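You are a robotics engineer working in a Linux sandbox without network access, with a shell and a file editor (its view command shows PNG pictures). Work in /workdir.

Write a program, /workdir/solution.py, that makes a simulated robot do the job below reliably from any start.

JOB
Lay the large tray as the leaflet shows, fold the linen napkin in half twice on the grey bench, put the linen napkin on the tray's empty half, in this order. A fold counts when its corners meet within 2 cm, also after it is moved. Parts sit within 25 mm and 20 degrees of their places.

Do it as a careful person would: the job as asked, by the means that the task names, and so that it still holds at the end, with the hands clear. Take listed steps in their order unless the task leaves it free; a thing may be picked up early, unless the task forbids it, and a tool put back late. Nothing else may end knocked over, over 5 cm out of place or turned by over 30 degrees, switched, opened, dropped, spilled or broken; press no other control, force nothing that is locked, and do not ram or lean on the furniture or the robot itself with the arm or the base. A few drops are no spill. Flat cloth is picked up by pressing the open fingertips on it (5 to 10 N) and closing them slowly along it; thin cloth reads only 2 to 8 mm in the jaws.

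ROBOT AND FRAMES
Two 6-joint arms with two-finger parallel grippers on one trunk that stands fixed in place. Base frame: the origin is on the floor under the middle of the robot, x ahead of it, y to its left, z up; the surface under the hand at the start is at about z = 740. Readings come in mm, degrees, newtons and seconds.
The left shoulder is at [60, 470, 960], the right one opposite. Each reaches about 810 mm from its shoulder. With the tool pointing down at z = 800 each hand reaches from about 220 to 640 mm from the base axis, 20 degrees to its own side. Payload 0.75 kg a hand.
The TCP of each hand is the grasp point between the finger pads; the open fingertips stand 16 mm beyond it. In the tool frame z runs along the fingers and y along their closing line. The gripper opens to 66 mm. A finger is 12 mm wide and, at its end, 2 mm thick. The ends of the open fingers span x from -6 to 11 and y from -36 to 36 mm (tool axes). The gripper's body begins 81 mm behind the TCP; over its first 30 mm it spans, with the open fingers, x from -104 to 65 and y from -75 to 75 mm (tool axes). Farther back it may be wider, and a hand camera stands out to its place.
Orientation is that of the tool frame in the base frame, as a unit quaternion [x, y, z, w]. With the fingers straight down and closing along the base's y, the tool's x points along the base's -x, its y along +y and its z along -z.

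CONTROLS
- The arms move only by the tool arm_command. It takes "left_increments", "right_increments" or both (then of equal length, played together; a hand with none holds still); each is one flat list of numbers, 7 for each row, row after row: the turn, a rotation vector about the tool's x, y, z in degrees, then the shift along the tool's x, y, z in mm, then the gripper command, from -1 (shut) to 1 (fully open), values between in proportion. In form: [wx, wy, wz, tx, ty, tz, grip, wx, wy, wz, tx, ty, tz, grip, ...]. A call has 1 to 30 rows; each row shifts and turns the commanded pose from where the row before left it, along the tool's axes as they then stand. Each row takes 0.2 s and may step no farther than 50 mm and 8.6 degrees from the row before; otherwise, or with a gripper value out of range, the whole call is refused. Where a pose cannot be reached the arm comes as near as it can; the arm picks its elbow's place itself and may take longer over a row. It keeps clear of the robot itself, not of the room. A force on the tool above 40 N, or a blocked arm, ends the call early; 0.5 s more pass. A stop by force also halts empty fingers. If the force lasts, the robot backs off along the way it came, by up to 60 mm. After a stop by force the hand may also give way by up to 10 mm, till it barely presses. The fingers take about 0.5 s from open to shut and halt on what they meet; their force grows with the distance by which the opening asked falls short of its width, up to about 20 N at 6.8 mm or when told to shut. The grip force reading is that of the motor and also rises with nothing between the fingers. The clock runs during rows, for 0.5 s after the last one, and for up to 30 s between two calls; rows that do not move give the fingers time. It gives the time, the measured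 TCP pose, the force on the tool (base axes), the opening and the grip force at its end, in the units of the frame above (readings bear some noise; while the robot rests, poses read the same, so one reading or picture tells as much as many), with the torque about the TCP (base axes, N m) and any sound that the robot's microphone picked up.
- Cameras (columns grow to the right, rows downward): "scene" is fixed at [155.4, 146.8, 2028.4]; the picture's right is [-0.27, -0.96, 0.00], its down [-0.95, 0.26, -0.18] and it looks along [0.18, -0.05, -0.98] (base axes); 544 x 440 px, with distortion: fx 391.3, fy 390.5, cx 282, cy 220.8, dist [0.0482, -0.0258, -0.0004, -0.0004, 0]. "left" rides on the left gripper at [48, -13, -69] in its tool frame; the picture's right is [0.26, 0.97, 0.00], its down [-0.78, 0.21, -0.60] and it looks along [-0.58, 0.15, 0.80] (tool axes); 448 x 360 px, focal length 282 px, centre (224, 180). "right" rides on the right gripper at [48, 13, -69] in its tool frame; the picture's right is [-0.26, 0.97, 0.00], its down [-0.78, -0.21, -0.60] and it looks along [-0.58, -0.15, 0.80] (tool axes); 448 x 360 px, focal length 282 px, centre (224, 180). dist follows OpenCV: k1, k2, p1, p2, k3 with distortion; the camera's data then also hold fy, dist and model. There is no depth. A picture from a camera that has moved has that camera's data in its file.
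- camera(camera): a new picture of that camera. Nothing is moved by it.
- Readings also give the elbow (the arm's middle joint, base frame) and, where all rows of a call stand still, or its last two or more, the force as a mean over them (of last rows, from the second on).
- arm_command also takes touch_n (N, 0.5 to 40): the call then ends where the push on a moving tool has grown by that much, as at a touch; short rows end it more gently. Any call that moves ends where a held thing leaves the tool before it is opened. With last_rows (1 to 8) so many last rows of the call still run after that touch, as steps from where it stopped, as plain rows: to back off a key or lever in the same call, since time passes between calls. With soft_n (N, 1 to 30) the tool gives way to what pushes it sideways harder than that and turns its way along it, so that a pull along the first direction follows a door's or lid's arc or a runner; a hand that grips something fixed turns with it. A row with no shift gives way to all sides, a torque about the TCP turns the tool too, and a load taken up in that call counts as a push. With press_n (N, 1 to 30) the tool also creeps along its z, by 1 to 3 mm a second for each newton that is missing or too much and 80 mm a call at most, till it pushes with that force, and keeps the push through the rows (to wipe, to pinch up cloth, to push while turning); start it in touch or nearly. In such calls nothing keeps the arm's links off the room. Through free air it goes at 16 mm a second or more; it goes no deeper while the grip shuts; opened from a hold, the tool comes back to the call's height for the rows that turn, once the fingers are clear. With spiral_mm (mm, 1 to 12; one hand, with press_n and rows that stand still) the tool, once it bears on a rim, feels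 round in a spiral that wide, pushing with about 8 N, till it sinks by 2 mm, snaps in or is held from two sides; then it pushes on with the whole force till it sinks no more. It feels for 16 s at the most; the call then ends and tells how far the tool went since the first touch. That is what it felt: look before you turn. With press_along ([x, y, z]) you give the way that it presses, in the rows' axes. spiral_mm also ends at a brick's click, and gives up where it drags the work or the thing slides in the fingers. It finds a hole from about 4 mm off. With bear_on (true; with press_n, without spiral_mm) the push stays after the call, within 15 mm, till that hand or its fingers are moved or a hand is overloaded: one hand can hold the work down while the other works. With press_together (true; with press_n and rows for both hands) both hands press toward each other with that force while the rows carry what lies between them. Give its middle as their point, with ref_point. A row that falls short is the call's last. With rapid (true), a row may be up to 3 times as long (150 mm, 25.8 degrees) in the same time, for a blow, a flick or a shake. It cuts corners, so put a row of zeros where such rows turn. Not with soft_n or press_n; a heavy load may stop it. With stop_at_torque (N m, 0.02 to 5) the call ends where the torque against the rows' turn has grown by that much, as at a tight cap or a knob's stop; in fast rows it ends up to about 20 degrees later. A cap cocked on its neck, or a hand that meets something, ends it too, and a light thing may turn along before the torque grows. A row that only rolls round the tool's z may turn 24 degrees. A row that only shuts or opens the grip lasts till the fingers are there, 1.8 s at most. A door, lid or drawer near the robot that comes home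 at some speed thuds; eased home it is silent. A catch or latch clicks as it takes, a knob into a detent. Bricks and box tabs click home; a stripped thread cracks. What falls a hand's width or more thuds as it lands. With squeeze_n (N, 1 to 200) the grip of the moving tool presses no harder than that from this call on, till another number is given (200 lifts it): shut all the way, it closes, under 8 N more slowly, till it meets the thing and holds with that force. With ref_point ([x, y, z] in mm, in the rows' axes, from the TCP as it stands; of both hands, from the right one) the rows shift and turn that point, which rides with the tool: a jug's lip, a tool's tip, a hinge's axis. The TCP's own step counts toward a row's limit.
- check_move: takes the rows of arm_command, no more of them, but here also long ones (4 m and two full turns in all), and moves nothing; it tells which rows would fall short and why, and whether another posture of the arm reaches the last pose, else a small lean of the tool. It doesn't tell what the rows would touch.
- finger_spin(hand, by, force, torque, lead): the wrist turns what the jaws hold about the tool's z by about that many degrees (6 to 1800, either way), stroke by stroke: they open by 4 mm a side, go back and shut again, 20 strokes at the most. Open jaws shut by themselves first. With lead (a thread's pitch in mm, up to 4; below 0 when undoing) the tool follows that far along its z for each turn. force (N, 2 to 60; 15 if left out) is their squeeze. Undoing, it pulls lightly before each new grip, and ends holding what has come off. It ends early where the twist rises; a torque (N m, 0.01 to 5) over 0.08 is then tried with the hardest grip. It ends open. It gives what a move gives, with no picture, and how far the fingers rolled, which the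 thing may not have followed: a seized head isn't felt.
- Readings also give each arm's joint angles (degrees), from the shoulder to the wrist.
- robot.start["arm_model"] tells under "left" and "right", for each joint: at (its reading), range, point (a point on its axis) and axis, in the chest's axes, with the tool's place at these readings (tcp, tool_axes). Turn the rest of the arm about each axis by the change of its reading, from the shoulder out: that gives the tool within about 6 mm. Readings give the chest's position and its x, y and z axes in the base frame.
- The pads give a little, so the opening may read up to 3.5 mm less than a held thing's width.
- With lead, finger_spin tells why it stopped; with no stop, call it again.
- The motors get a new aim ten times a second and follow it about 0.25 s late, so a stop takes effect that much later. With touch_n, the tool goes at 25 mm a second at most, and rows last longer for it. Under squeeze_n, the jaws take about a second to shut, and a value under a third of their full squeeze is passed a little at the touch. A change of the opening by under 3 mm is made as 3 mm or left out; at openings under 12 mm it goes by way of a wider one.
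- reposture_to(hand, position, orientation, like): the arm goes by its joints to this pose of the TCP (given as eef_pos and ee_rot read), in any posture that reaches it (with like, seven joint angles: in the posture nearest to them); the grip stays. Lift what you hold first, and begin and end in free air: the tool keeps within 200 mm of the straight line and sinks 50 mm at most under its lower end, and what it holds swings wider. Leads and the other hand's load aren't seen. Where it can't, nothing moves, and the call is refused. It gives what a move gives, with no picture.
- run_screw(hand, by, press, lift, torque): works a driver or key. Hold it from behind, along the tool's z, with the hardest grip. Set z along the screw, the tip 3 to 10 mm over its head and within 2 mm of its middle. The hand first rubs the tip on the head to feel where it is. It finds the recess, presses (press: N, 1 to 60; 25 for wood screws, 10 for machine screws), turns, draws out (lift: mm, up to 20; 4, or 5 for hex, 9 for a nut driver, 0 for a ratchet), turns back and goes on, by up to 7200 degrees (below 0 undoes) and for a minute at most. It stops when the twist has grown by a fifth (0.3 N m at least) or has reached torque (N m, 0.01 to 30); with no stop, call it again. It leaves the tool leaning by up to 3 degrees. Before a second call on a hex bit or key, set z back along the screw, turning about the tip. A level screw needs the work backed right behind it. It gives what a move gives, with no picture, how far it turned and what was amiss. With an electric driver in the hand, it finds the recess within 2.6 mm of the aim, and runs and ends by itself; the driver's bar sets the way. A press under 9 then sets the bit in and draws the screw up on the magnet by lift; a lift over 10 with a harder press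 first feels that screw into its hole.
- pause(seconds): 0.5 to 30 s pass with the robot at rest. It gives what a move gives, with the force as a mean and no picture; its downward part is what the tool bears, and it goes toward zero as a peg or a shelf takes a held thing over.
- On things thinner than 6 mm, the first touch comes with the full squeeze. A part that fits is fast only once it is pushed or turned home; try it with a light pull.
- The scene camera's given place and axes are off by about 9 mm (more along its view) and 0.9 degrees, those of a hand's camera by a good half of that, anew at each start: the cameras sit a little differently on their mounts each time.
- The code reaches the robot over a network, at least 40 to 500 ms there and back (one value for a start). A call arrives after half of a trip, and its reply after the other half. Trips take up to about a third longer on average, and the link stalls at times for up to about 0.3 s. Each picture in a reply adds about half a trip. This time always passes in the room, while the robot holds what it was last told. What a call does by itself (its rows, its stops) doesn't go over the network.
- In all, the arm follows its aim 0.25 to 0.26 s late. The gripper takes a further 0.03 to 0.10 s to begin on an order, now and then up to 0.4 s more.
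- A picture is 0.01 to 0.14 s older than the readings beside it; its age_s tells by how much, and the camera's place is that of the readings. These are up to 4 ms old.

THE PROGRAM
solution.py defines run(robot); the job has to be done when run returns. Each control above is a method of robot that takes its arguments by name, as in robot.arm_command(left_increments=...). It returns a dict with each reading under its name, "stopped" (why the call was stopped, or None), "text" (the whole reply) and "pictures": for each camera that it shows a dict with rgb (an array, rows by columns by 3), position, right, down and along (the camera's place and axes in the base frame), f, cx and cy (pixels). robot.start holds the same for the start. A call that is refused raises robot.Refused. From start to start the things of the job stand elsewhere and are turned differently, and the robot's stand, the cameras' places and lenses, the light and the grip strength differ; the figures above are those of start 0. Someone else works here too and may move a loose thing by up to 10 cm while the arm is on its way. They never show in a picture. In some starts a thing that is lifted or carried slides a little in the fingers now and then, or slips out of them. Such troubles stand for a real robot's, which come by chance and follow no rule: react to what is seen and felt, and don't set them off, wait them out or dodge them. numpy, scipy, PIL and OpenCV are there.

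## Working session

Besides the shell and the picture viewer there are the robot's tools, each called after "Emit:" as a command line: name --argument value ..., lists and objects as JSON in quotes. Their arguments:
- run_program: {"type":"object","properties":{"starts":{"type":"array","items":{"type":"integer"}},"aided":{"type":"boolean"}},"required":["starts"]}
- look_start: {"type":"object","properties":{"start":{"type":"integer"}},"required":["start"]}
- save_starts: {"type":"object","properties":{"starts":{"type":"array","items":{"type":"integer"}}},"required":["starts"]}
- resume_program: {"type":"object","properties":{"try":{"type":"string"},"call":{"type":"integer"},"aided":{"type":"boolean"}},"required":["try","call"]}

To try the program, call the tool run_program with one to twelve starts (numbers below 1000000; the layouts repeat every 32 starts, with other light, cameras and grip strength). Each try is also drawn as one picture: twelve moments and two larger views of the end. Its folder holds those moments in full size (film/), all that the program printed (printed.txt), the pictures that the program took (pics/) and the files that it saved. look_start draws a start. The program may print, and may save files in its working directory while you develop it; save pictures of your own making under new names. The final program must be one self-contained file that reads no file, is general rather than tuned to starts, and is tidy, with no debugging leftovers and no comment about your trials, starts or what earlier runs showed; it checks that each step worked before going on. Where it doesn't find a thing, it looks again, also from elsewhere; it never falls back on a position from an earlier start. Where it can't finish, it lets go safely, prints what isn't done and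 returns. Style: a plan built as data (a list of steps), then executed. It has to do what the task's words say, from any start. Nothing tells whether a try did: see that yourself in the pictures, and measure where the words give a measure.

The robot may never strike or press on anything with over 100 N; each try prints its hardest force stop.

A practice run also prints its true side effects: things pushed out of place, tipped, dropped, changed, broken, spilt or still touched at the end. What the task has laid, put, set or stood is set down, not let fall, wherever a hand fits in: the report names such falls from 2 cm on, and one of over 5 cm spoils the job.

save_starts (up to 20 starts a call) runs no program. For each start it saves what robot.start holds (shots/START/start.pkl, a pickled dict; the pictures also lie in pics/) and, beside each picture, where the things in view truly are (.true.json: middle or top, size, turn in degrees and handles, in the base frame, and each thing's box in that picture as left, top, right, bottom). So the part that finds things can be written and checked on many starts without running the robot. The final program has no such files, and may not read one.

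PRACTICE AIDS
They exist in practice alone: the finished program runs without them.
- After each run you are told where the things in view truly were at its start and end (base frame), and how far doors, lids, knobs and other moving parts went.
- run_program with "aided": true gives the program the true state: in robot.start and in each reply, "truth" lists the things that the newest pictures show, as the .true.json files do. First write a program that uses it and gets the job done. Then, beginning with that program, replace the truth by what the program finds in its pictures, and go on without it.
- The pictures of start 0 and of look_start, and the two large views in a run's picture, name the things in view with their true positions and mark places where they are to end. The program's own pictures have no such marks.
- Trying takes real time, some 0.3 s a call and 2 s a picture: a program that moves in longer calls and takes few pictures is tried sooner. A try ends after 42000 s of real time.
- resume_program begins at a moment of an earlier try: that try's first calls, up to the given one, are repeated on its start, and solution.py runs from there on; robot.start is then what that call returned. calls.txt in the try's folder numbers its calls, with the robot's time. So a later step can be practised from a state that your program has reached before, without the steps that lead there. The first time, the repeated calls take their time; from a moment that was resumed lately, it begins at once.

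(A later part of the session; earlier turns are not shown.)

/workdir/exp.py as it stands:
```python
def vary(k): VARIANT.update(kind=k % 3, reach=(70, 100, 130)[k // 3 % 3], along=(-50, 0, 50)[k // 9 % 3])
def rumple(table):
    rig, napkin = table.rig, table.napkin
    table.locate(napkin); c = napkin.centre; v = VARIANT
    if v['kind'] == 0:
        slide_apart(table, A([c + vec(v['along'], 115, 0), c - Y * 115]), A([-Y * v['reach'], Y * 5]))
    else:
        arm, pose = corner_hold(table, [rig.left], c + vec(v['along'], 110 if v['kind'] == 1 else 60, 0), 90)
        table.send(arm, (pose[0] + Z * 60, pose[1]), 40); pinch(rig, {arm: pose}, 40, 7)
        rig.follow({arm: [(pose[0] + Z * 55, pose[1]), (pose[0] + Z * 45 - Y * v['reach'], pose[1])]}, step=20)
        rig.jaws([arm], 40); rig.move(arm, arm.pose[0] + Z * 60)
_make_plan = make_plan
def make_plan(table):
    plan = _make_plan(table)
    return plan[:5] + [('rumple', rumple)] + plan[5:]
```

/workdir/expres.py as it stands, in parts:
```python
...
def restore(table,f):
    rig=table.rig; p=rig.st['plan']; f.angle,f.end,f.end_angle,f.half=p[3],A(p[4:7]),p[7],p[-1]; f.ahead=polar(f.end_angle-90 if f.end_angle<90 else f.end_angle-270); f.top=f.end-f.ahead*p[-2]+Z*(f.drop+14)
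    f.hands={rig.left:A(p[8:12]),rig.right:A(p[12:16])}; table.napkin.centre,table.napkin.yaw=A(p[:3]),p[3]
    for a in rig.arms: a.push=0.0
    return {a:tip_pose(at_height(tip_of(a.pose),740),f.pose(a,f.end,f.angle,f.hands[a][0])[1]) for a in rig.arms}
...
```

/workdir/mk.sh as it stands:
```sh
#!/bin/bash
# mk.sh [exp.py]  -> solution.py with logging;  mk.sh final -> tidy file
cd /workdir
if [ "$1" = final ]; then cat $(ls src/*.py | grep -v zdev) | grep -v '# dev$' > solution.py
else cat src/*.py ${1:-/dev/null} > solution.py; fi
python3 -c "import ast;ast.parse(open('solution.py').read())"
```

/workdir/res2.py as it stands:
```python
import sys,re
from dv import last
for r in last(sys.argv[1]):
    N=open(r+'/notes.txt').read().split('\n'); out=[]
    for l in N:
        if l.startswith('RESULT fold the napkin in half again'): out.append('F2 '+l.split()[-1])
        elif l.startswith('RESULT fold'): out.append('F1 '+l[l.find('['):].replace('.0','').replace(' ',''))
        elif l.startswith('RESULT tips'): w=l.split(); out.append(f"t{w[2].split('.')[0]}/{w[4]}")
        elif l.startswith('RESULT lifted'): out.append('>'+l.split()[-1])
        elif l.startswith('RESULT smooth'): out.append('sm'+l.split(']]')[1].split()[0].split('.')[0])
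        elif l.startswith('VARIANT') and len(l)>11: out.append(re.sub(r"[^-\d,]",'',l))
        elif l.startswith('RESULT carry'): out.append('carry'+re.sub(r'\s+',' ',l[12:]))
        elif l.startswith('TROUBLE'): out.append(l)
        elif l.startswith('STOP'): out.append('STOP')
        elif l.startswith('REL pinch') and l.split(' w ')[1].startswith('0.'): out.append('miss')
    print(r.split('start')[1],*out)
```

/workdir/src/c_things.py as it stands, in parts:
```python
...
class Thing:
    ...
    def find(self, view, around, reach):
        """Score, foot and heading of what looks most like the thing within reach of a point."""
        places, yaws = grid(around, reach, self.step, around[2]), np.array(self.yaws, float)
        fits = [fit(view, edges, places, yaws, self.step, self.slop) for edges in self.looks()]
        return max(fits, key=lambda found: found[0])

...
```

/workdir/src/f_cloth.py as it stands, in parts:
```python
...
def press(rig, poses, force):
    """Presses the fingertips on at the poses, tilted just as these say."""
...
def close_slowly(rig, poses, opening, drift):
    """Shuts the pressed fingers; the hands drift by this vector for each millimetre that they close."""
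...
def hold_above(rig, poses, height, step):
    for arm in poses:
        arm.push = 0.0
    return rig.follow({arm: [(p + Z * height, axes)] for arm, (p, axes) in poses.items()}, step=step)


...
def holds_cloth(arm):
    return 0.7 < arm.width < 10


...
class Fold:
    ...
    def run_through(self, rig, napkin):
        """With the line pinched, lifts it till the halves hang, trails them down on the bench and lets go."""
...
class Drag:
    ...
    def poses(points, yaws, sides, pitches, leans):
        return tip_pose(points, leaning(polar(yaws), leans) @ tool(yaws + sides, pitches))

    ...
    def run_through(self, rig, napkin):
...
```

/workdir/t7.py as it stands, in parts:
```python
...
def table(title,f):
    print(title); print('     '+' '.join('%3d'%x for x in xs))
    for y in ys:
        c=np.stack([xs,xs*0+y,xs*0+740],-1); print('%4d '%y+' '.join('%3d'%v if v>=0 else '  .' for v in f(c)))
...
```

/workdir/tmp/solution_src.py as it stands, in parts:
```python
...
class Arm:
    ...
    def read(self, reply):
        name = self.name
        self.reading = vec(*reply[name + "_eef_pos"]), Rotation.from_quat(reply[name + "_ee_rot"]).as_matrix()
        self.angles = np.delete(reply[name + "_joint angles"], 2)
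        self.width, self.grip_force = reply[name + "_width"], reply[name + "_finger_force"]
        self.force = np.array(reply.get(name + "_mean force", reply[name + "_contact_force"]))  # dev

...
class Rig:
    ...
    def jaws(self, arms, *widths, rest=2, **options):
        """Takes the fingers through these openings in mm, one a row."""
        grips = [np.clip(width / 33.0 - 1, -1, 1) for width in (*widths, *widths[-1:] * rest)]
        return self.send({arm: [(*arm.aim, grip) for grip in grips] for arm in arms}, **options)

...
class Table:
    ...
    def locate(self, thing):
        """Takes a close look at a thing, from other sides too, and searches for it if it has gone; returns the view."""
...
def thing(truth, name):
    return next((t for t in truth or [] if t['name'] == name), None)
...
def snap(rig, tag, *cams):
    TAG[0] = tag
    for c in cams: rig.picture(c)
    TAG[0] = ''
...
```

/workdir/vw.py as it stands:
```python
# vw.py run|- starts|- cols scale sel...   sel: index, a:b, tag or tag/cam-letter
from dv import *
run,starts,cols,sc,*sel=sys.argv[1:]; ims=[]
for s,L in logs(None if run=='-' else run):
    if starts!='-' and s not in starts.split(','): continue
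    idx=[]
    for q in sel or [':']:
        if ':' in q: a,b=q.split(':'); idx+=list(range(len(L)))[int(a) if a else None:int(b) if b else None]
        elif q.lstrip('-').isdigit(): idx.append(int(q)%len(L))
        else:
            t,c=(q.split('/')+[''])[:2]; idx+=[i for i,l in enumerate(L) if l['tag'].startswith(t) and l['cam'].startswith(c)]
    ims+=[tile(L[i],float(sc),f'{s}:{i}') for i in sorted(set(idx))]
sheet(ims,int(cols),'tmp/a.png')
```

Emit:
run_program --starts '[1251,1237,1234,1224,1225,1226,1227,1228,1229,1230,1231,1232]' --aided true

```text
start 1251: the program ran to its end; ended at 591 s after 263 calls; force stops 0; side effects: none; picture: runs/081_start1251/film.png
truly, at the start (base frame, mm): green saucer middle [417.0, 437.0, 751.0], turned 99.0 degrees; green cup middle [656.0, 191.0, 771.0], turned 133.0 degrees; sugar sachet middle [572.0, -59.0, 781.0], turned -113.0 degrees; linen napkin middle [343.0, 234.0, 740.0], its own corners [[204.0, 375.0, 740.0], [202.0, 95.0, 740.0], [482.0, 93.0, 740.0], [484.0, 373.0, 740.0]], 100% lying open; grey bench top [560.0, 100.0, 740.0], turned -90.0 degrees; tray's empty half top [390.0, -82.0, 748.0], turned -90.0 degrees; brass finial middle [400.0, -890.0, 775.0], turned -90.0 degrees; brass finial middle [450.0, -890.0, 775.0], turned -90.0 degrees; dark post middle [450.0, -940.0, 830.0], turned -90.0 degrees; drip needle middle [499.0, -942.0, 805.0], turned -90.0 degrees; post board middle [420.0, -940.0, 757.0], turned -90.0 degrees
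truly, at the end (base frame, mm): green saucer middle [426.0, -253.0, 759.0], turned 100.0 degrees; green cup middle [418.0, -252.0, 787.0], turned 170.0 degrees; sugar sachet middle [310.0, -258.0, 750.0], turned -179.0 degrees; linen napkin middle [387.0, -84.0, 752.0], its own corners [[321.0, -33.0, 749.0], [319.0, -38.0, 755.0], [314.0, -40.0, 748.0], [318.0, -37.0, 748.0]], 18% lying open; grey bench top [560.0, 100.0, 740.0], turned -90.0 degrees; tray's empty half top [390.0, -82.0, 748.0], turned -90.0 degrees

start 1237: the program ran to its end; ended at 659 s after 261 calls; force stops 0; side effects: none; picture: runs/081_start1237/film.png
truly, at the start (base frame, mm): green saucer middle [400.0, 292.0, 751.0], turned -94.0 degrees; green cup middle [619.0, 289.0, 771.0], turned 80.0 degrees; sugar sachet middle [678.0, -173.0, 781.0], turned -88.0 degrees; linen napkin middle [497.0, -9.0, 740.0], its own corners [[351.0, 124.0, 740.0], [364.0, -155.0, 740.0], [643.0, -142.0, 740.0], [630.0, 137.0, 740.0]], 100% lying open; grey bench top [660.0, -100.0, 740.0], turned -90.0 degrees; tray's empty half top [490.0, -282.0, 748.0], turned -90.0 degrees; brass finial middle [450.0, -1090.0, 775.0], turned -90.0 degrees
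truly, at the end (base frame, mm): green saucer middle [526.0, -446.0, 759.0], turned -93.0 degrees; green cup middle [509.0, -446.0, 786.0], turned -176.0 degrees; sugar sachet middle [411.0, -446.0, 750.0], turned 0.0 degrees; linen napkin middle [490.0, -278.0, 753.0], its own corners [[427.0, -224.0, 748.0], [426.0, -228.0, 749.0], [424.0, -227.0, 748.0], [426.0, -231.0, 748.0]], 16% lying open; grey bench top [660.0, -100.0, 740.0], turned -90.0 degrees; tray's empty half top [490.0, -282.0, 748.0], turned -90.0 degrees; large wooden tray middle [490.0, -365.0, 748.0], turned -90.0 degrees

start 1234: the program ran to its end; ended at 577 s after 283 calls; force stops 0; side effects: none; picture: runs/081_start1234/film.png
truly, at the start (base frame, mm): green saucer middle [442.0, 325.0, 751.0], turned 33.0 degrees; green cup middle [641.0, 392.0, 771.0], turned -73.0 degrees; sugar sachet middle [687.0, -157.0, 781.0], turned -75.0 degrees; linen napkin middle [531.0, 58.0, 740.0], its own corners [[379.0, 185.0, 740.0], [404.0, -94.0, 740.0], [683.0, -69.0, 740.0], [658.0, 210.0, 740.0]], 100% lying open; grey bench top [660.0, -50.0, 740.0], turned -90.0 degrees; tray's empty half top [490.0, -232.0, 748.0], turned -90.0 degrees; brass finial middle [450.0, -1040.0, 775.0], turned -90.0 degrees; dark post middle [500.0, -1090.0, 830.0], turned -90.0 degrees; drip needle middle [599.0, -1092.0, 805.0], turned -90.0 degrees; post board middle [520.0, -1090.0, 757.0], turned -90.0 degrees
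truly, at the end (base frame, mm): green saucer middle [524.0, -403.0, 759.0], turned 35.0 degrees; green cup middle [513.0, -403.0, 787.0], turned 177.0 degrees; sugar sachet middle [408.0, -396.0, 750.0], turned -1.0 degrees; linen napkin middle [498.0, -236.0, 754.0], its own corners [[435.0, -184.0, 751.0], [444.0, -177.0, 757.0], [440.0, -176.0, 752.0], [435.0, -186.0, 752.0]], 16% lying open; grey bench top [660.0, -50.0, 740.0], turned -90.0 degrees; tray's empty half top [490.0, -232.0, 748.0], turned -90.0 degrees

start 1224: the program ran to its end; ended at 515 s after 220 calls; force stops 0; side effects: none; picture: runs/081_start1224/film.png
truly, at the start (base frame, mm): green saucer middle [335.0, 175.0, 751.0], turned 176.0 degrees; green cup middle [521.0, 274.0, 771.0], turned 164.0 degrees; sugar sachet middle [625.0, -260.0, 781.0], turned -106.0 degrees; linen napkin middle [450.0, -50.0, 740.0], its own corners [[305.0, 85.0, 740.0], [315.0, -195.0, 740.0], [595.0, -185.0, 740.0], [585.0, 95.0, 740.0]], 100% lying open; grey bench top [610.0, -150.0, 740.0], turned -90.0 degrees; tray's empty half top [440.0, -332.0, 748.0], turned -90.0 degrees; large wooden tray middle [440.0, -415.0, 748.0], turned -90.0 degrees; sugar holder middle [625.0, -260.0, 752.0], turned -106.0 degrees
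truly, at the end (base frame, mm): green saucer middle [477.0, -497.0, 759.0], turned 151.0 degrees; green cup middle [457.0, -494.0, 787.0], turned -178.0 degrees; sugar sachet middle [362.0, -506.0, 750.0], turned -180.0 degrees; linen napkin middle [431.0, -334.0, 752.0], its own corners [[370.0, -271.0, 748.0], [375.0, -272.0, 750.0], [368.0, -269.0, 750.0], [369.0, -275.0, 749.0]], 17% lying open; grey bench top [610.0, -150.0, 740.0], turned -90.0 degrees; tray's empty half top [440.0, -332.0, 748.0], turned -90.0 degrees; large wooden tray middle [440.0, -415.0, 748.0], turned -90.0 degrees

start 1225: the program ran to its end; ended at 550 s after 248 calls; force stops 0; side effects: none; picture: runs/081_start1225/film.png
truly, at the start (base frame, mm): green saucer middle [356.0, 323.0, 751.0], turned -86.0 degrees; green cup middle [665.0, 180.0, 771.0], turned -74.0 degrees; sugar sachet middle [629.0, -223.0, 781.0], turned -75.0 degrees; linen napkin middle [442.0, 42.0, 740.0], its own corners [[290.0, 168.0, 740.0], [316.0, -110.0, 740.0], [594.0, -84.0, 740.0], [568.0, 194.0, 740.0]], 100% lying open; grey bench top [610.0, -50.0, 740.0], turned -90.0 degrees; tray's empty half top [440.0, -232.0, 748.0], turned -90.0 degrees; large wooden tray middle [440.0, -315.0, 748.0], turned -90.0 degrees; sugar holder middle [629.0, -223.0, 752.0], turned -75.0 degrees; leaflet middle [827.0, -301.0, 873.0], turned -96.0 degrees
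truly, at the end (base frame, mm): green saucer middle [474.0, -399.0, 759.0], turned -85.0 degrees; green cup middle [458.0, -401.0, 786.0], turned 176.0 degrees; sugar sachet middle [358.0, -399.0, 750.0], turned 179.0 degrees; linen napkin middle [436.0, -233.0, 753.0], its own corners [[384.0, -160.0, 748.0], [378.0, -171.0, 750.0], [377.0, -168.0, 749.0], [381.0, -170.0, 749.0]], 17% lying open; grey bench top [610.0, -50.0, 740.0], turned -90.0 degrees; tray's empty half top [440.0, -232.0, 748.0], turned -90.0 degrees; large wooden tray middle [440.0, -315.0, 748.0], turned -90.0 degrees

start 1226: the program ran to its end; ended at 569 s after 238 calls; force stops 0; side effects: none; picture: runs/081_start1226/film.png
truly, at the start (base frame, mm): green saucer middle [368.0, 233.0, 751.0], turned -86.0 degrees; green cup middle [552.0, 271.0, 771.0], turned 130.0 degrees; sugar sachet middle [582.0, -230.0, 781.0], turned -88.0 degrees; linen napkin middle [381.0, -53.0, 740.0], its own corners [[248.0, 94.0, 740.0], [234.0, -186.0, 740.0], [514.0, -199.0, 740.0], [528.0, 80.0, 740.0]], 100% lying open; grey bench top [560.0, -150.0, 740.0], turned -90.0 degrees; tray's empty half top [390.0, -332.0, 748.0], turned -90.0 degrees; large wooden tray middle [390.0, -415.0, 748.0], turned -90.0 degrees; sugar holder middle [582.0, -230.0, 752.0], turned -88.0 degrees; leaflet middle [733.0, -438.0, 873.0], turned -92.0 degrees
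truly, at the end (base frame, mm): green saucer middle [426.0, -497.0, 759.0], turned -81.0 degrees; green cup middle [405.0, -495.0, 788.0], turned -170.0 degrees; sugar sachet middle [312.0, -497.0, 750.0], turned 0.0 degrees; linen napkin middle [385.0, -333.0, 752.0], its own corners [[327.0, -271.0, 748.0], [317.0, -282.0, 756.0], [316.0, -273.0, 748.0], [325.0, -272.0, 748.0]], 18% lying open; grey bench top [560.0, -150.0, 740.0], turned -90.0 degrees; tray's empty half top [390.0, -332.0, 748.0], turned -90.0 degrees; large wooden tray middle [390.0, -415.0, 748.0], turned -90.0 degrees

start 1227: the program ran to its end; ended at 529 s after 241 calls; force stops 0; side effects: none; picture: runs/081_start1227/film.png
truly, at the start (base frame, mm): green saucer middle [400.0, 396.0, 751.0], turned -84.0 degrees; green cup middle [582.0, 274.0, 771.0], turned -81.0 degrees; sugar sachet middle [566.0, -218.0, 781.0], turned -94.0 degrees; linen napkin middle [386.0, 16.0, 740.0], its own corners [[239.0, 148.0, 740.0], [254.0, -131.0, 740.0], [533.0, -116.0, 740.0], [518.0, 163.0, 740.0]], 100% lying open; grey bench top [560.0, -100.0, 740.0], turned -90.0 degrees; tray's empty half top [390.0, -282.0, 748.0], turned -90.0 degrees; microwave timer dial middle [550.0, 876.0, 1007.0], turned to 0.0 degrees (shut 0.0, open 300.0); brass finial middle [400.0, -1090.0, 775.0], turned -90.0 degrees; large wooden tray middle [390.0, -365.0, 748.0], turned -90.0 degrees
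truly, at the end (base frame, mm): green saucer middle [427.0, -451.0, 759.0], turned -83.0 degrees; green cup middle [418.0, -450.0, 787.0], turned -176.0 degrees; sugar sachet middle [311.0, -449.0, 750.0], turned 0.0 degrees; linen napkin middle [388.0, -279.0, 752.0], its own corners [[337.0, -210.0, 748.0], [345.0, -209.0, 750.0], [342.0, -202.0, 749.0], [344.0, -211.0, 749.0]], 16% lying open; grey bench top [560.0, -100.0, 740.0], turned -90.0 degrees; tray's empty half top [390.0, -282.0, 748.0], turned -90.0 degrees; large wooden tray middle [390.0, -365.0, 748.0], turned -90.0 degrees
truly, parts that move: microwave timer dial turns from 0 (shut) to 300 (open) degrees: 0 at the start, 0 to 0 on the way, 0 at the end

start 1228: the program ran to its end; ended at 554 s after 259 calls; force stops 0; side effects: none; picture: runs/081_start1228/film.png
truly, at the start (base frame, mm): green saucer middle [342.0, 178.0, 751.0], turned -6.0 degrees; green cup middle [560.0, 204.0, 771.0], turned -85.0 degrees; sugar sachet middle [632.0, -337.0, 781.0], turned -81.0 degrees; linen napkin middle [489.0, -82.0, 740.0], its own corners [[326.0, 31.0, 740.0], [376.0, -245.0, 740.0], [652.0, -195.0, 740.0], [602.0, 81.0, 740.0]], 100% lying open; grey bench top [610.0, -200.0, 740.0], turned -90.0 degrees; tray's empty half top [440.0, -382.0, 748.0], turned -90.0 degrees; large wooden tray middle [440.0, -465.0, 748.0], turned -90.0 degrees; sugar holder middle [632.0, -337.0, 752.0], turned -81.0 degrees
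truly, at the end (base frame, mm): green saucer middle [479.0, -544.0, 759.0], turned -4.0 degrees; green cup middle [468.0, -542.0, 787.0], turned -178.0 degrees; sugar sachet middle [361.0, -552.0, 750.0], turned -180.0 degrees; linen napkin middle [438.0, -377.0, 753.0], its own corners [[385.0, -312.0, 748.0], [384.0, -315.0, 748.0], [391.0, -308.0, 748.0], [383.0, -322.0, 750.0]], 18% lying open; grey bench top [610.0, -200.0, 740.0], turned -90.0 degrees; tray's empty half top [440.0, -382.0, 748.0], turned -90.0 degrees; large wooden tray middle [440.0, -465.0, 748.0], turned -90.0 degrees

start 1229: the program ran to its end; ended at 557 s after 248 calls; force stops 0; side effects: none; picture: runs/081_start1229/film.png
truly, at the start (base frame, mm): green saucer middle [348.0, 207.0, 751.0], turned -160.0 degrees; green cup middle [559.0, 192.0, 771.0], turned -155.0 degrees; sugar sachet middle [652.0, -294.0, 781.0], turned -103.0 degrees; linen napkin middle [466.0, -80.0, 740.0], its own corners [[317.0, 50.0, 740.0], [336.0, -229.0, 740.0], [615.0, -210.0, 740.0], [596.0, 69.0, 740.0]], 100% lying open; grey bench top [610.0, -200.0, 740.0], turned -90.0 degrees; tray's empty half top [440.0, -382.0, 748.0], turned -90.0 degrees; large wooden tray middle [440.0, -465.0, 748.0], turned -90.0 degrees; sugar holder middle [652.0, -294.0, 752.0], turned -103.0 degrees
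truly, at the end (base frame, mm): green saucer middle [479.0, -543.0, 759.0], turned -154.0 degrees; green cup middle [465.0, -543.0, 786.0], turned -172.0 degrees; sugar sachet middle [362.0, -556.0, 750.0], turned -180.0 degrees; linen napkin middle [432.0, -375.0, 753.0], its own corners [[373.0, -321.0, 750.0], [367.0, -331.0, 748.0], [368.0, -321.0, 748.0], [368.0, -327.0, 752.0]], 16% lying open; grey bench top [610.0, -200.0, 740.0], turned -90.0 degrees; tray's empty half top [440.0, -382.0, 748.0], turned -90.0 degrees; large wooden tray middle [440.0, -465.0, 748.0], turned -90.0 degrees

start 1230: the program ran to its end; ended at 556 s after 242 calls; force stops 0; side effects: none; picture: runs/081_start1230/film.png
truly, at the start (base frame, mm): green saucer middle [417.0, 218.0, 751.0], turned -5.0 degrees; green cup middle [601.0, 197.0, 771.0], turned 30.0 degrees; sugar sachet middle [579.0, -360.0, 781.0], turned -71.0 degrees; linen napkin middle [375.0, -53.0, 740.0], its own corners [[245.0, 97.0, 740.0], [225.0, -183.0, 740.0], [505.0, -203.0, 740.0], [525.0, 77.0, 740.0]], 100% lying open; grey bench top [560.0, -150.0, 740.0], turned -90.0 degrees; tray's empty half top [390.0, -332.0, 748.0], turned -90.0 degrees; large wooden tray middle [390.0, -415.0, 748.0], turned -90.0 degrees; sugar holder middle [579.0, -360.0, 752.0], turned -71.0 degrees; leaflet middle [796.0, -331.0, 873.0], turned -88.0 degrees
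truly, at the end (base frame, mm): green saucer middle [425.0, -498.0, 759.0], turned -6.0 degrees; green cup middle [408.0, -504.0, 786.0], turned -172.0 degrees; sugar sachet middle [306.0, -500.0, 750.0], turned -1.0 degrees; linen napkin middle [385.0, -334.0, 754.0], its own corners [[330.0, -271.0, 754.0], [327.0, -275.0, 756.0], [322.0, -264.0, 754.0], [335.0, -266.0, 754.0]], 17% lying open; grey bench top [560.0, -150.0, 740.0], turned -90.0 degrees; tray's empty half top [390.0, -332.0, 748.0], turned -90.0 degrees; large wooden tray middle [390.0, -415.0, 748.0], turned -90.0 degrees

start 1231: the program ran to its end; ended at 603 s after 315 calls; force stops 0; side effects: none; picture: runs/081_start1231/film.png
truly, at the start (base frame, mm): green saucer middle [418.0, 281.0, 751.0], turned 174.0 degrees; green cup middle [701.0, 187.0, 771.0], turned 86.0 degrees; sugar sachet middle [621.0, -116.0, 781.0], turned -87.0 degrees; linen napkin middle [450.0, 50.0, 740.0], its own corners [[305.0, 185.0, 740.0], [315.0, -95.0, 740.0], [595.0, -85.0, 740.0], [585.0, 195.0, 740.0]], 100% lying open; grey bench top [610.0, -50.0, 740.0], turned -90.0 degrees; tray's empty half top [440.0, -232.0, 748.0], turned -90.0 degrees; brass finial middle [450.0, -1040.0, 775.0], turned -90.0 degrees; brass finial middle [500.0, -1040.0, 775.0], turned -90.0 degrees; dark post middle [500.0, -1090.0, 830.0], turned -90.0 degrees
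truly, at the end (base frame, mm): green saucer middle [475.0, -395.0, 759.0], turned 172.0 degrees; green cup middle [456.0, -395.0, 786.0], turned -171.0 degrees; sugar sachet middle [359.0, -400.0, 750.0], turned 1.0 degrees; linen napkin middle [436.0, -234.0, 754.0], its own corners [[356.0, -221.0, 750.0], [401.0, -175.0, 752.0], [390.0, -164.0, 757.0], [385.0, -177.0, 754.0]], 17% lying open; grey bench top [610.0, -50.0, 740.0], turned -90.0 degrees; tray's empty half top [440.0, -232.0, 748.0], turned -90.0 degrees; large wooden tray middle [440.0, -315.0, 748.0], turned -90.0 degrees

start 1232: the program ran to its end; ended at 495 s after 248 calls; force stops 0; side effects: none; picture: runs/081_start1232/film.png
truly, at the start (base frame, mm): green saucer middle [395.0, 283.0, 751.0], turned -4.0 degrees; green cup middle [560.0, 353.0, 771.0], turned -97.0 degrees; sugar sachet middle [574.0, -117.0, 781.0], turned -82.0 degrees; linen napkin middle [400.0, 50.0, 740.0], its own corners [[255.0, 185.0, 740.0], [265.0, -95.0, 740.0], [545.0, -85.0, 740.0], [535.0, 195.0, 740.0]], 100% lying open; grey bench top [560.0, -50.0, 740.0], turned -90.0 degrees; tray's empty half top [390.0, -232.0, 748.0], turned -90.0 degrees; brass finial middle [350.0, -1040.0, 775.0], turned -90.0 degrees; brass finial middle [400.0, -1040.0, 775.0], turned -90.0 degrees; sugar holder middle [574.0, -117.0, 752.0], turned -82.0 degrees; brass finial middle [450.0, -1040.0, 775.0], turned -90.0 degrees; dark post middle [450.0, -1090.0, 830.0], turned -90.0 degrees
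truly, at the end (base frame, mm): green saucer middle [425.0, -399.0, 759.0], turned -2.0 degrees; green cup middle [408.0, -400.0, 786.0], turned 170.0 degrees; sugar sachet middle [311.0, -400.0, 750.0], turned 180.0 degrees; linen napkin middle [392.0, -226.0, 754.0], its own corners [[340.0, -164.0, 748.0], [335.0, -169.0, 751.0], [335.0, -165.0, 748.0], [335.0, -167.0, 748.0]], 16% lying open; grey bench top [560.0, -50.0, 740.0], turned -90.0 degrees; tray's empty half top [390.0, -232.0, 748.0], turned -90.0 degrees; large wooden tray middle [390.0, -315.0, 748.0], turned -90.0 degrees
```

```bash
cd /workdir && python3 res2.py 081; cat runs/081_start1231/printed.txt; sed -n '/plan fold/,$p' runs/081_start1231/notes.txt | grep -v "^see\|^ERR\|^tilts\|^above\|^corners\|^as seen" | cut -c1-190 | head -70
```

```text
1224 F1 [6,4,4,6] F2 9 t7/9 carry [-14. -3.7 0. ] -1.11 t7/8
1225 F1 [5,3,3,5] F2 9 t5/9 carry [-11.7 -5.6 0. ] -8.92 t13/13
1226 F1 [7,9,9,7] F2 10 t10/10 carry [-14.1 -6.1 0. ] -2.1 t9/17
1227 F1 [3,6,6,3] F2 12 t13/12 carry [-9.7 2.3 0. ] -12.83 t11/9
1228 F1 [2,5,5,2] F2 25 t27/25 >9 t8/10 carry [-9.1 0.5 0. ] -13.2 t13/16
1229 F1 [2,7,7,2] F2 27 t28/27 >14 t11/14 carry [-15.9 0.6 0. ] 5.16 t7/12
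1230 F1 [13,11,11,13] F2 13 t11/13 carry [-14. -3.9 0. ] -11.03 t10/13
1231 miss F1 [41,21,21,41] F2 67 t26/67 >56 t24/60 >53 t24/54 >52 t12/55 carry [-9.1 1. 0. ] -5.17 t15/67
1232 F1 [10,5,5,10] F2 17 t18/17 >6 t8/7 carry [-4.6 6. 0. ] -8.94 t5/8
1234 F1 [6,4,4,6] F2 26 t28/26 >11 t14/12 carry [-4.8 -8.9 0. ] -1.83 t15/14
1237 F1 [5,2,2,5] F2 17 t17/17 >4 t3/4 carry [-9.5 -1.4 0. ] -4.18 t7/7
1251 F1 [7,8,8,7] F2 14 t17/14 >12 t10/5 carry [-15.9 -4.7 0. ] 2.13 t14/10
plan fold [452.7  53.8 740. ] 93.94 to [400.  20. 740.] 5.0 [ -4.  -4.  30. -30.] [12. 12. 30. 20.] ease 8.86 run 185.0 half 123.8
pic 49 left hover napkin None
pic 50 right hover napkin None
REL pinch l level 0.0 0.1 shift -0.2 1.3 z -0.4 F 15 w 0.0 None
REL pinch r level -0.0 -0.0 shift 1.3 -0.3 z 0.1 F 13 w 1.6 None
pic 51 left pinch None
pic 52 right pinch None
  napkin pinch [[339, 184, 740], [361, -95, 740], [570, -84, 740], [557, 195, 740]] 751.0 0.79 [[339, 184], [361, -95], [570, -84], [557, 195]]
REL pinch l level 0.1 0.3 shift 1.4 2.6 z -0.1 F 17 w 1.8 None
pic 53 left pinch None
  napkin pinch [[387, 201, 740], [358, -77, 740], [573, -80, 740], [546, 199, 740]] 765.0 0.7 [[387, 201], [358, -77], [573, -80], [546, 199]]
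REL eased 1.6 1.6
REL raised 1.6 1.6
REL up 1.6 1.6 None
pic 54 left hang None
pic 55 right hang None
lean changed left 1.2 -8.0 [-5.9  4.2]
lean changed left 1.3 -8.0 [-5.9  5.6]
REL laid 1.6 1.6 None
pic 56 right laid None
  napkin laid [[551, 83, 745], [278, 102, 741], [256, 113, 740], [536, 117, 740]] 765.0 0.39 [[256, 113], [257, 10], [543, 28], [536, 117]]
pic 57 right locate napkin None
  napkin seen [[554, 80, 741], [275, 100, 741], [259, 114, 740], [539, 118, 740]] 752.0 0.44 [[259, 114], [267, 0], [539, 12], [539, 118]]
RESULT fold the napkin in half 372.1 [41.0, 21.0, 21.0, 41.0]
pic 58 right locate napkin None
  napkin seen [[554, 80, 741], [275, 100, 741], [259, 114, 740], [539, 118, 740]] 752.0 0.44 [[259, 114], [267, 0], [539, 12], [539, 118]]
plan fold [398.5  56.7 740. ] 91.92 to [470.   0. 740.] 90.0 [36. 36. 30. 10.] [36. 36. 30. 10.] ease 9.0 run 230.0 half 41.8
pic 59 left hover napkin None
pic 60 right locate napkin None
  napkin seen [[554, 80, 741], [275, 100, 741], [259, 114, 740], [539, 118, 740]] 752.0 0.44 [[259, 114], [267, 0], [539, 12], [539, 118]]
plan fold [397.4  56.6 740. ] 92.21 to [470.   0. 740.] 90.0 [36. 36. 30. 10.] [36. 36. 30. 10.] ease 9.0 run 230.0 half 42.01
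pic 61 left hover napkin None
pic 62 right hover napkin None
REL pinch l level 0.1 0.1 shift 2.2 2.0 z 1.7 F 18 w 1.8 None
REL pinch r level -0.2 -0.4 shift -0.3 1.8 z 2.1 F 17 w 2.2 None
pic 63 left pinch None
pic 64 right pinch None
  napkin pinch [[530, 62, 743], [308, 94, 741], [295, 114, 740], [515, 104, 740]] 777.0 0.34 [[295, 114], [303, -2], [505, -4], [515, 104]]
REL eased 1.8 2.2
REL raised 1.8 2.2
REL pinch l level 0.2 -0.1 shift 1.5 0.9 z 2.0 F 16 w 1.9 None
pic 65 left pinch None
  napkin pinch [[520, 89, 746], [332, 114, 744], [321, 132, 751], [488, 129, 740]] 780.0 0.31 [[305, 17], [509, 17], [488, 129], [321, 132]]
REL eased 1.9 2.2
REL raised 1.9 2.2
REL up 1.9 2.2 None
pic 66 left hang None
pic 67 right hang None
REL laid 1.9 2.2 None
pic 68 right laid None
  napkin laid [[404, 19, 740], [418, 64, 741], [406, 86, 740], [390, 67, 740]] 774.0 0.18 [[373, -40], [471, -57], [477, 59], [406, 86]]
pic 69 right locate napkin None
  napkin seen [[403, 19, 740], [416, 64, 741], [402, 86, 742], [387, 67, 740]] 758.0 0.2 [[372, -40], [485, -56], [495, 57], [402, 86]]
RESULT fold the napkin in half again 456.9 67
plan corner left 32.97 0.0 -90.0 16.0 9.0
plan corner left 32.97 0.0 -90.0 0.0 9.0
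pic 70 left tips None
RESULT tips 26.91 true 67
plan corner left 48.01 0.0 -90.0 16.0 9.0
pic 71 left slide None
REL pinch l level -0.2 -0.1 shift -2.0 -0.0 z -0.3 F 8 w 12.6 None
pic 72 left slid None
pic 73 left lifted None
RESULT lifted 56
plan corner left 32.97 0.0 -90.0 16.0 9.0
plan corner left 32.97 0.0 -90.0 0.0 9.0
pic 74 left tips None
RESULT tips 24.28 true 60
plan corner left -22.4 0.0 -90.0 16.0 9.0
pic 75 left slide None
```

```bash
cd /workdir && python3 vw.py 081 1231 3 1.1 49 51 52 53 54 57 && cat > t98.py <<'EOF'
import glob,re,os,numpy as np
rows=[]
for f in sorted(glob.glob('runs/0[3-9]*/notes.txt')):
    run=int(f.split('/')[1][:3])
    if run<39 or 42<=run<=45 or run in (71,72,73,74,75,76,77,79): continue
    N=open(f).read().split('\n')
    k=next((i for i,l in enumerate(N) if l.startswith('plan fold') and 'half 12' in l),None)
    if k is None: continue
    j=next((i for i in range(k,len(N)) if N[i].startswith('REL pinch l')),None)
    if j is None: continue
    plan=[l for l in N[k:j] if l.startswith('plan fold')][-1]
    br=re.findall(r'\[([^\]]*)\]',plan)
    mid=[float(x) for x in br[0].split()]; tl=[float(x) for x in br[2].split()]; tr=[float(x) for x in br[3].split()]
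    def parse(l): w=l.split(); return [float(w[i]) for i in (4,5,7,8,10,12,14)]
    try: L,R=parse(N[j]),parse(N[j+1])
    except Exception as e: continue
    res=next((l for l in N[j:] if l.startswith('RESULT fold')),'')
    off=[float(x) for x in re.findall(r'\d+\.\d',res[res.find('['):])] if '[' in res else [99]
    rows.append((f.split('/')[1],mid[:2],tl[0],tr[0],L,R,max(off)))
print(len(rows))
for r in rows:
    if min(r[4][-1],r[5][-1])<1.3 or r[-1]>19: print(*r)
import collections
print(collections.Counter(r[2] for r in rows)); print(collections.Counter(r[3] for r in rows))
print('L w',collections.Counter(r[4][-1] for r in rows)); print('R w',collections.Counter(r[5][-1] for r in rows))
print('L',np.percentile([r[4] for r in rows],[5,50,95],axis=0).round(1)); print('R',np.percentile([r[5] for r in rows],[5,50,95],axis=0).round(1))
EOF
python3 t98.py
```

```text
139
046_start289 [449.8, -48.3] 8.0 0.0 [-0.1, 0.1, -0.1, -0.2, -0.2, 17.0, 1.8] [0.0, -0.2, 1.2, 0.5, -0.2, 13.0, 2.1] 20.0
046_start291 [340.8, 233.9] 8.0 20.0 [-0.0, -0.1, 0.5, 1.2, 0.2, 20.0, 2.6] [0.1, -0.2, -0.4, 0.8, 0.6, 13.0, 2.7] 28.0
078_start1204 [448.0, -52.1] -4.0 12.0 [-0.2, -0.3, 0.6, 2.4, 0.3, 8.0, 1.7] [0.1, -0.1, 1.8, -0.0, -0.0, 13.0, 2.0] 22.0
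078_start1209 [492.8, 4.9] -4.0 12.0 [0.1, -0.0, 0.9, 1.7, 0.4, 10.0, 1.5] [0.0, -0.0, 0.5, -0.6, -0.1, 17.0, 2.0] 57.0
081_start1231 [452.7, 53.8] -4.0 12.0 [0.0, 0.1, -0.2, 1.3, -0.4, 15.0, 0.0] [-0.0, -0.0, 1.3, -0.3, 0.1, 13.0, 1.6] 41.0
Counter({-4.0: 80, 8.0: 27, 4.0: 14, 16.0: 12, 12.0: 4, 0.0: 2})
Counter({12.0: 76, 0.0: 39, 20.0: 12, 28.0: 8, -4.0: 1, 16.0: 1, 24.0: 1, 32.0: 1})
L w Counter({1.6: 28, 1.7: 23, 1.8: 18, 1.9: 14, 2.2: 12, 3.0: 6, 1.5: 5, 2.6: 5, 2.7: 5, 2.1: 5, 2.0: 4, 2.4: 3, 2.3: 2, 2.5: 2, 2.9: 1, 3.7: 1, 2.8: 1, 4.9: 1, 3.4: 1, 3.9: 1, 0.0: 1})
R w Counter({1.6: 20, 1.7: 17, 1.8: 16, 2.2: 13, 2.3: 10, 2.0: 7, 3.0: 6, 1.5: 5, 2.9: 5, 2.1: 5, 1.9: 5, 2.4: 4, 2.7: 4, 2.5: 4, 2.6: 4, 2.8: 3, 3.4: 2, 3.5: 2, 4.8: 1, 3.1: 1, 4.0: 1, 3.2: 1, 1.4: 1, 3.8: 1, 4.2: 1})
L [[-0.1 -0.3 -0.8 -0.9 -0.6 11.   1.6]
 [ 0.   0.   0.4  0.9  0.  17.   1.8]
 [ 0.2  0.3  1.5  2.   0.8 19.1  3. ]]
R [[-0.1 -0.4 -0.6 -0.6 -0.4 13.   1.6]
 [ 0.1  0.   0.7  0.9  0.5 17.   2. ]
 [ 0.2  0.3  1.8  3.1  1.4 19.   3.4]]
```

View /workdir/tmp/a.png

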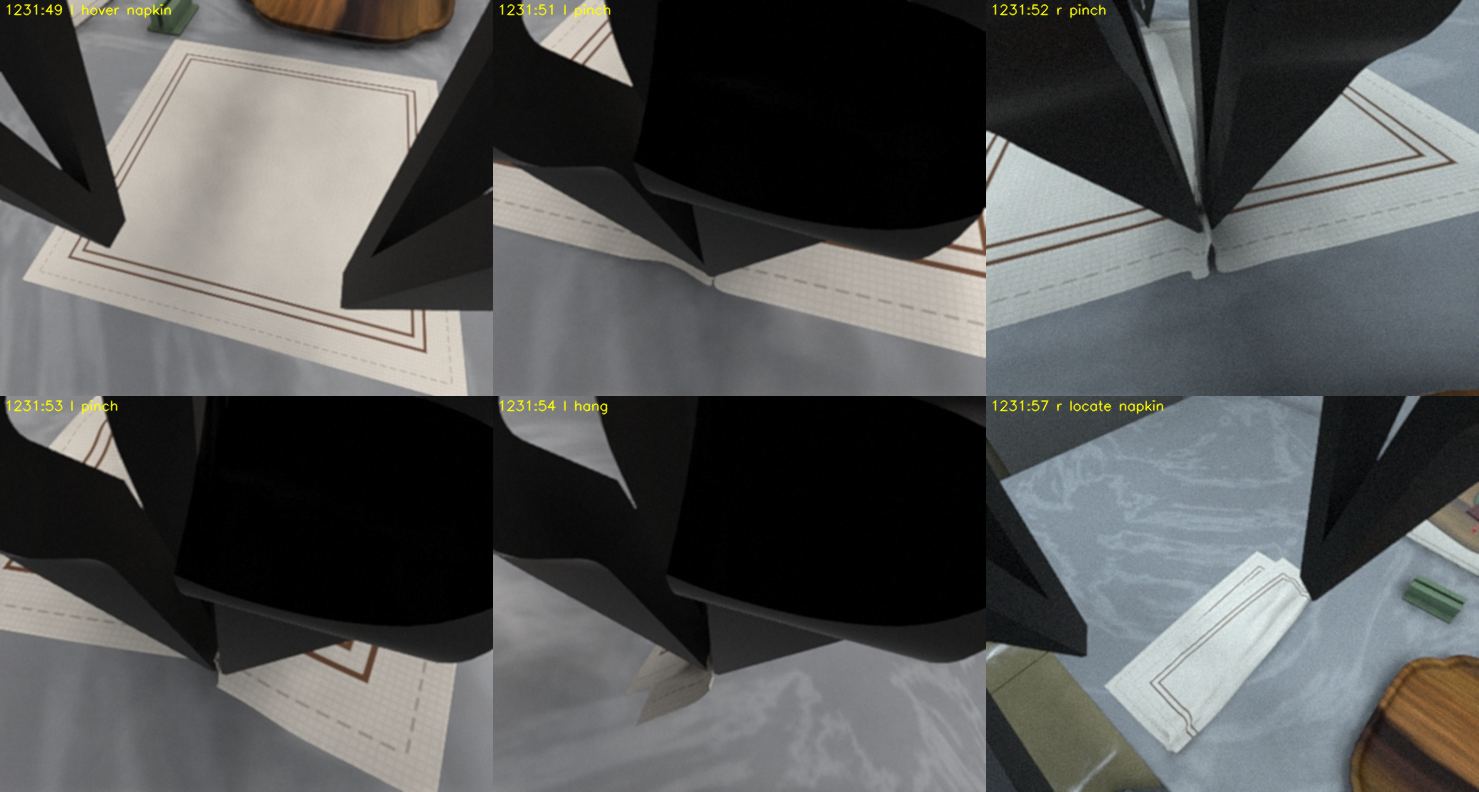

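```bash
cd /workdir && cat mkres5.py; grep -n "pinch\|REL" runs/078_start1209/notes.txt | head -14; grep -n "camera" runs/081_start1231/calls.txt | sed -n 50,56p
```

```text
# mkres5.py body.py run:start:picidx ... -> expres.py; resume just after that picture of the first pinch of fold 1
from dv import *
import base64,zlib,re
def nums(s): return [float(x) for x in re.findall(r'-?\d+\.?\d*',s)]
S={}; body=open(sys.argv[1]).read()
for a in sys.argv[2:]:
    run,s,i=a.split(':'); r=f'runs/{run}_start{s}'; i=int(i)
    L=pickle.load(open(r+'/log.pkl','rb')); N=open(r+'/notes.txt').read().split('\n')
    cam=[c for c in (l.split() for l in open(r+'/calls.txt')) if c[3]=='camera'][i]
    P={}
    for l in L[:i+1]:
        for n in ('leaflet','tray','saucer','cup','sugar sachet','sugar holder'):
            p=true_place(l['truth'],n)
            if p: P[n]=p
    before=N[:next(k for k,l in enumerate(N) if l.startswith(f'pic {i} '))]
    plan=nums([l for l in before if l.startswith('plan fold')][-1])
    front=float(next(l for l in N if l.startswith('front ')).split()[1])-3
    S[tuple(np.round(np.r_[L[i]['arms']['right']['reading'][0],L[i]['arms']['left']['reading'][0]]).tolist())]=dict(arms=L[i]['arms'],scene=L[i]['scene_error'],P=P,plan=plan,front=front)
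    print(r,'call',int(cam[0]),L[i]['tag'],plan)
open('expres.py','w').write(f'''
import base64,zlib
STATE=pickle.loads(zlib.decompress(base64.b64decode({base64.b64encode(zlib.compress(pickle.dumps(S)))!r})))
def _init(self, robot):
    self.robot=robot; p=np.r_[robot.start['right_eef_pos'],robot.start['left_eef_pos']]; st=self.st=STATE[min(STATE,key=lambda k:np.linalg.norm(A(k)-p))]
    self.left,self.right=Arm.__new__(Arm),Arm.__new__(Arm); self.left.__dict__.update(st['arms']['left']); self.right.__dict__.update(st['arms']['right'])
    self.arms=self.left,self.right; self.scene_error=st['scene']; self.reply=robot.start
Rig.__init__=_init
def begin(table):
    note('VARIANT',{{}}); st=table.rig.st
    for t in table.solids:
        if t.name in st['P']: t.centre,t.yaw=st['P'][t.name][:2]
    table.sachet.standing=st['P']['sugar sachet'][2]; table.front=st['front']
def restore(table,f):
    rig=table.rig; p=rig.st['plan']; f.angle,f.end,f.end_angle,f.half=p[3],A(p[4:7]),p[7],p[-1]; f.ahead=polar(f.end_angle-90 if f.end_angle<90 else f.end_angle-270); f.top=f.end-f.ahead*p[-2]+Z*(f.drop+14)
    f.hands={{rig.left:A(p[8:12]),rig.right:A(p[12:16])}}; table.napkin.centre,table.napkin.yaw=A(p[:3]),p[3]
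    for a in rig.arms: a.push=0.0
    return {{a:tip_pose(at_height(tip_of(a.pose),740),f.pose(a,f.end,f.angle,f.hands[a][0])[1]) for a in rig.arms}}
'''+body)
184:REL pinch l level 0.1 -0.0 shift 0.9 1.7 z 0.4 F 10 w 1.5 None
185:REL pinch r level 0.0 -0.0 shift 0.5 -0.6 z -0.1 F 17 w 2.0 None
186:pic 53 left pinch None
187:pic 54 right pinch None
188:  napkin pinch [[361, 126, 740], [415, -148, 740], [621, -115, 740], [580, 162, 740]] 753.0 0.8 [[361, 126], [415, -148], [621, -115], [580, 162]]
189:REL eased 0.0 2.0
191:REL raised 0.0 2.0
194:REL pinch l level -0.0 0.1 shift 0.6 2.5 z 0.2 F 17 w 2.0 None
195:pic 55 left pinch None
196:  napkin pinch [[390, 139, 740], [413, -140, 741], [625, -118, 740], [589, 160, 740]] 754.0 0.77 [[390, 139], [413, -140], [625, -118], [589, 160]]
197:REL eased 1.8 2.0
198:REL raised 1.8 2.0
199:REL up 1.8 2.0 None
204:REL laid 1.8 2.0 None
147:147 316.8 s camera
148:148 317.0 s camera
155:155 327.9 s camera
156:156 328.1 s camera
165:165 340.9 s camera
170:170 351.9 s camera
171:171 352.1 s camera
```

```bash
cd /workdir && cat > bodyC.py <<'EOF'
def tell(table, what, cam):
    snap(table.rig, what, cam); t=thing(table.rig.truth,'linen napkin')
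    if t: print(what, A(t['own_corners']).astype(int).tolist(), t['top_z'], [a.width for a in table.rig.arms])
def retry(table,f):
    rig=table.rig; poses=restore(table,f); arm=rig.left; one={arm:poses[arm]}
    tell(table,'first','left')
    if holds_cloth(arm): hold_above(rig,poses,3,2); tell(table,'eased','left')
    press(rig,one,11); rig.jaws([arm],*np.arange(13,OPEN+1,4)); tell(table,'spread','left')
    close_slowly(rig,one,OPEN,np.zeros(3)); tell(table,'closed','left')
    hold_above(rig,poses,3,2); hold_above(rig,poses,25,6); tell(table,'raised','left')
    f.run_through(rig,table.napkin); table.locate(table.napkin); tell(table,'folded','right')
OPEN=57
_make_plan=make_plan
def make_plan(table):
    plan=_make_plan(table); return [('fold the napkin in half',retry,plan[5][2])]
EOF
python3 mkres5.py bodyC.py 081:1231:52 078:1209:54 && ./mk.sh expres.py
```

```text
runs/081_start1231 call 156 pinch [452.7, 53.8, 740.0, 93.94, 400.0, 20.0, 740.0, 5.0, -4.0, -4.0, 30.0, -30.0, 12.0, 12.0, 30.0, 20.0, 8.86, 185.0, 123.8]
runs/078_start1209 call 160 pinch [492.8, 4.9, 740.0, 99.92, 440.0, 40.0, 740.0, 15.0, -4.0, -4.0, 30.0, -30.0, 12.0, 12.0, 30.0, 30.0, 7.73, 185.0, 124.0]
```

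Emit:
resume_program --try "081_start1231" --call 156 --aided true

```text
start 1231: the program ran to its end; ended at 374 s after 25 calls; force stops 0; side effects: none; picture: runs/082_start1231/film.png
truly, at the start (base frame, mm): green saucer middle [418.0, 281.0, 751.0], turned 174.0 degrees; green cup middle [701.0, 187.0, 771.0], turned 86.0 degrees; sugar sachet middle [621.0, -116.0, 781.0], turned -87.0 degrees; linen napkin middle [450.0, 50.0, 740.0], its own corners [[305.0, 185.0, 740.0], [315.0, -95.0, 740.0], [595.0, -85.0, 740.0], [585.0, 195.0, 740.0]], 100% lying open; grey bench top [610.0, -50.0, 740.0], turned -90.0 degrees; tray's empty half top [440.0, -232.0, 748.0], turned -90.0 degrees; brass finial middle [450.0, -1040.0, 775.0], turned -90.0 degrees; brass finial middle [500.0, -1040.0, 775.0], turned -90.0 degrees; dark post middle [500.0, -1090.0, 830.0], turned -90.0 degrees
truly, at the end (base frame, mm): green saucer middle [475.0, -395.0, 759.0], turned 172.0 degrees; green cup middle [456.0, -395.0, 786.0], turned -171.0 degrees; sugar sachet middle [359.0, -400.0, 750.0], turned 1.0 degrees; linen napkin middle [394.0, 55.0, 741.0], its own corners [[541.0, 97.0, 740.0], [261.0, 110.0, 741.0], [246.0, 116.0, 740.0], [526.0, 133.0, 740.0]], 45% lying open; grey bench top [610.0, -50.0, 740.0], turned -90.0 degrees; tray's empty half top [440.0, -232.0, 748.0], turned -90.0 degrees; large wooden tray middle [440.0, -315.0, 748.0], turned -90.0 degrees
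first [[339, 184, 740], [361, -95, 740], [570, -84, 740], [557, 195, 740]] 751.0 [0.0, 1.6]
spread [[342, 182, 740], [363, -96, 740], [569, -94, 740], [580, 186, 740]] 751.0 [56.9, 1.6]
closed [[378, 196, 740], [358, -83, 740], [570, -84, 740], [556, 195, 740]] 751.0 [1.6, 1.6]
raised [[380, 197, 740], [364, -83, 740], [565, -85, 740], [547, 194, 740]] 771.0 [1.6, 1.6]
folded [[541, 97, 740], [261, 110, 741], [246, 116, 740], [526, 133, 740]] 747.0 [13.5, 66.0]
```

Emit:
resume_program --try "078_start1209" --call 160 --aided true

```text
start 1209: the program ran to its end; ended at 413 s after 28 calls; force stops 0; side effects: none; picture: runs/083_start1209/film.png
truly, at the start (base frame, mm): green saucer middle [378.0, 326.0, 751.0], turned 154.0 degrees; green cup middle [580.0, 347.0, 771.0], turned -50.0 degrees; sugar sachet middle [618.0, -240.0, 781.0], turned -82.0 degrees; linen napkin middle [491.0, 11.0, 740.0], its own corners [[333.0, 131.0, 740.0], [371.0, -147.0, 740.0], [649.0, -109.0, 740.0], [611.0, 169.0, 740.0]], 100% lying open; grey bench top [610.0, -100.0, 740.0], turned -90.0 degrees; tray's empty half top [440.0, -282.0, 748.0], turned -90.0 degrees; microwave timer dial middle [600.0, 876.0, 1007.0], turned to 0.0 degrees (shut 0.0, open 300.0)
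truly, at the end (base frame, mm): green saucer middle [473.0, -446.0, 759.0], turned 157.0 degrees; green cup middle [453.0, -447.0, 786.0], turned 175.0 degrees; sugar sachet middle [357.0, -450.0, 750.0], turned 179.0 degrees; linen napkin middle [425.0, 76.0, 742.0], its own corners [[566.0, 138.0, 741.0], [287.0, 113.0, 741.0], [267.0, 109.0, 740.0], [538.0, 178.0, 740.0]], 44% lying open; grey bench top [610.0, -100.0, 740.0], turned -90.0 degrees; tray's empty half top [440.0, -282.0, 748.0], turned -90.0 degrees; large wooden tray middle [440.0, -365.0, 748.0], turned -90.0 degrees
truly, parts that move: microwave timer dial turns from 0 (shut) to 300 (open) degrees: 0 at the start, 0 to 0 on the way, 0 at the end
first [[361, 126, 740], [416, -148, 740], [621, -115, 740], [580, 162, 740]] 753.0 [1.5, 2.0]
eased [[359, 126, 740], [413, -149, 742], [620, -117, 740], [582, 160, 740]] 753.0 [0.0, 2.0]
spread [[371, 132, 740], [412, -145, 742], [619, -127, 740], [606, 153, 740]] 753.0 [56.2, 2.0]
closed [[403, 148, 740], [407, -133, 741], [620, -117, 740], [583, 161, 740]] 757.0 [2.2, 2.0]
raised [[398, 145, 743], [405, -135, 740], [614, -119, 740], [573, 158, 740]] 771.0 [1.8, 2.0]
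folded [[566, 138, 741], [287, 113, 741], [267, 109, 740], [538, 178, 740]] 759.0 [13.8, 66.0]
```

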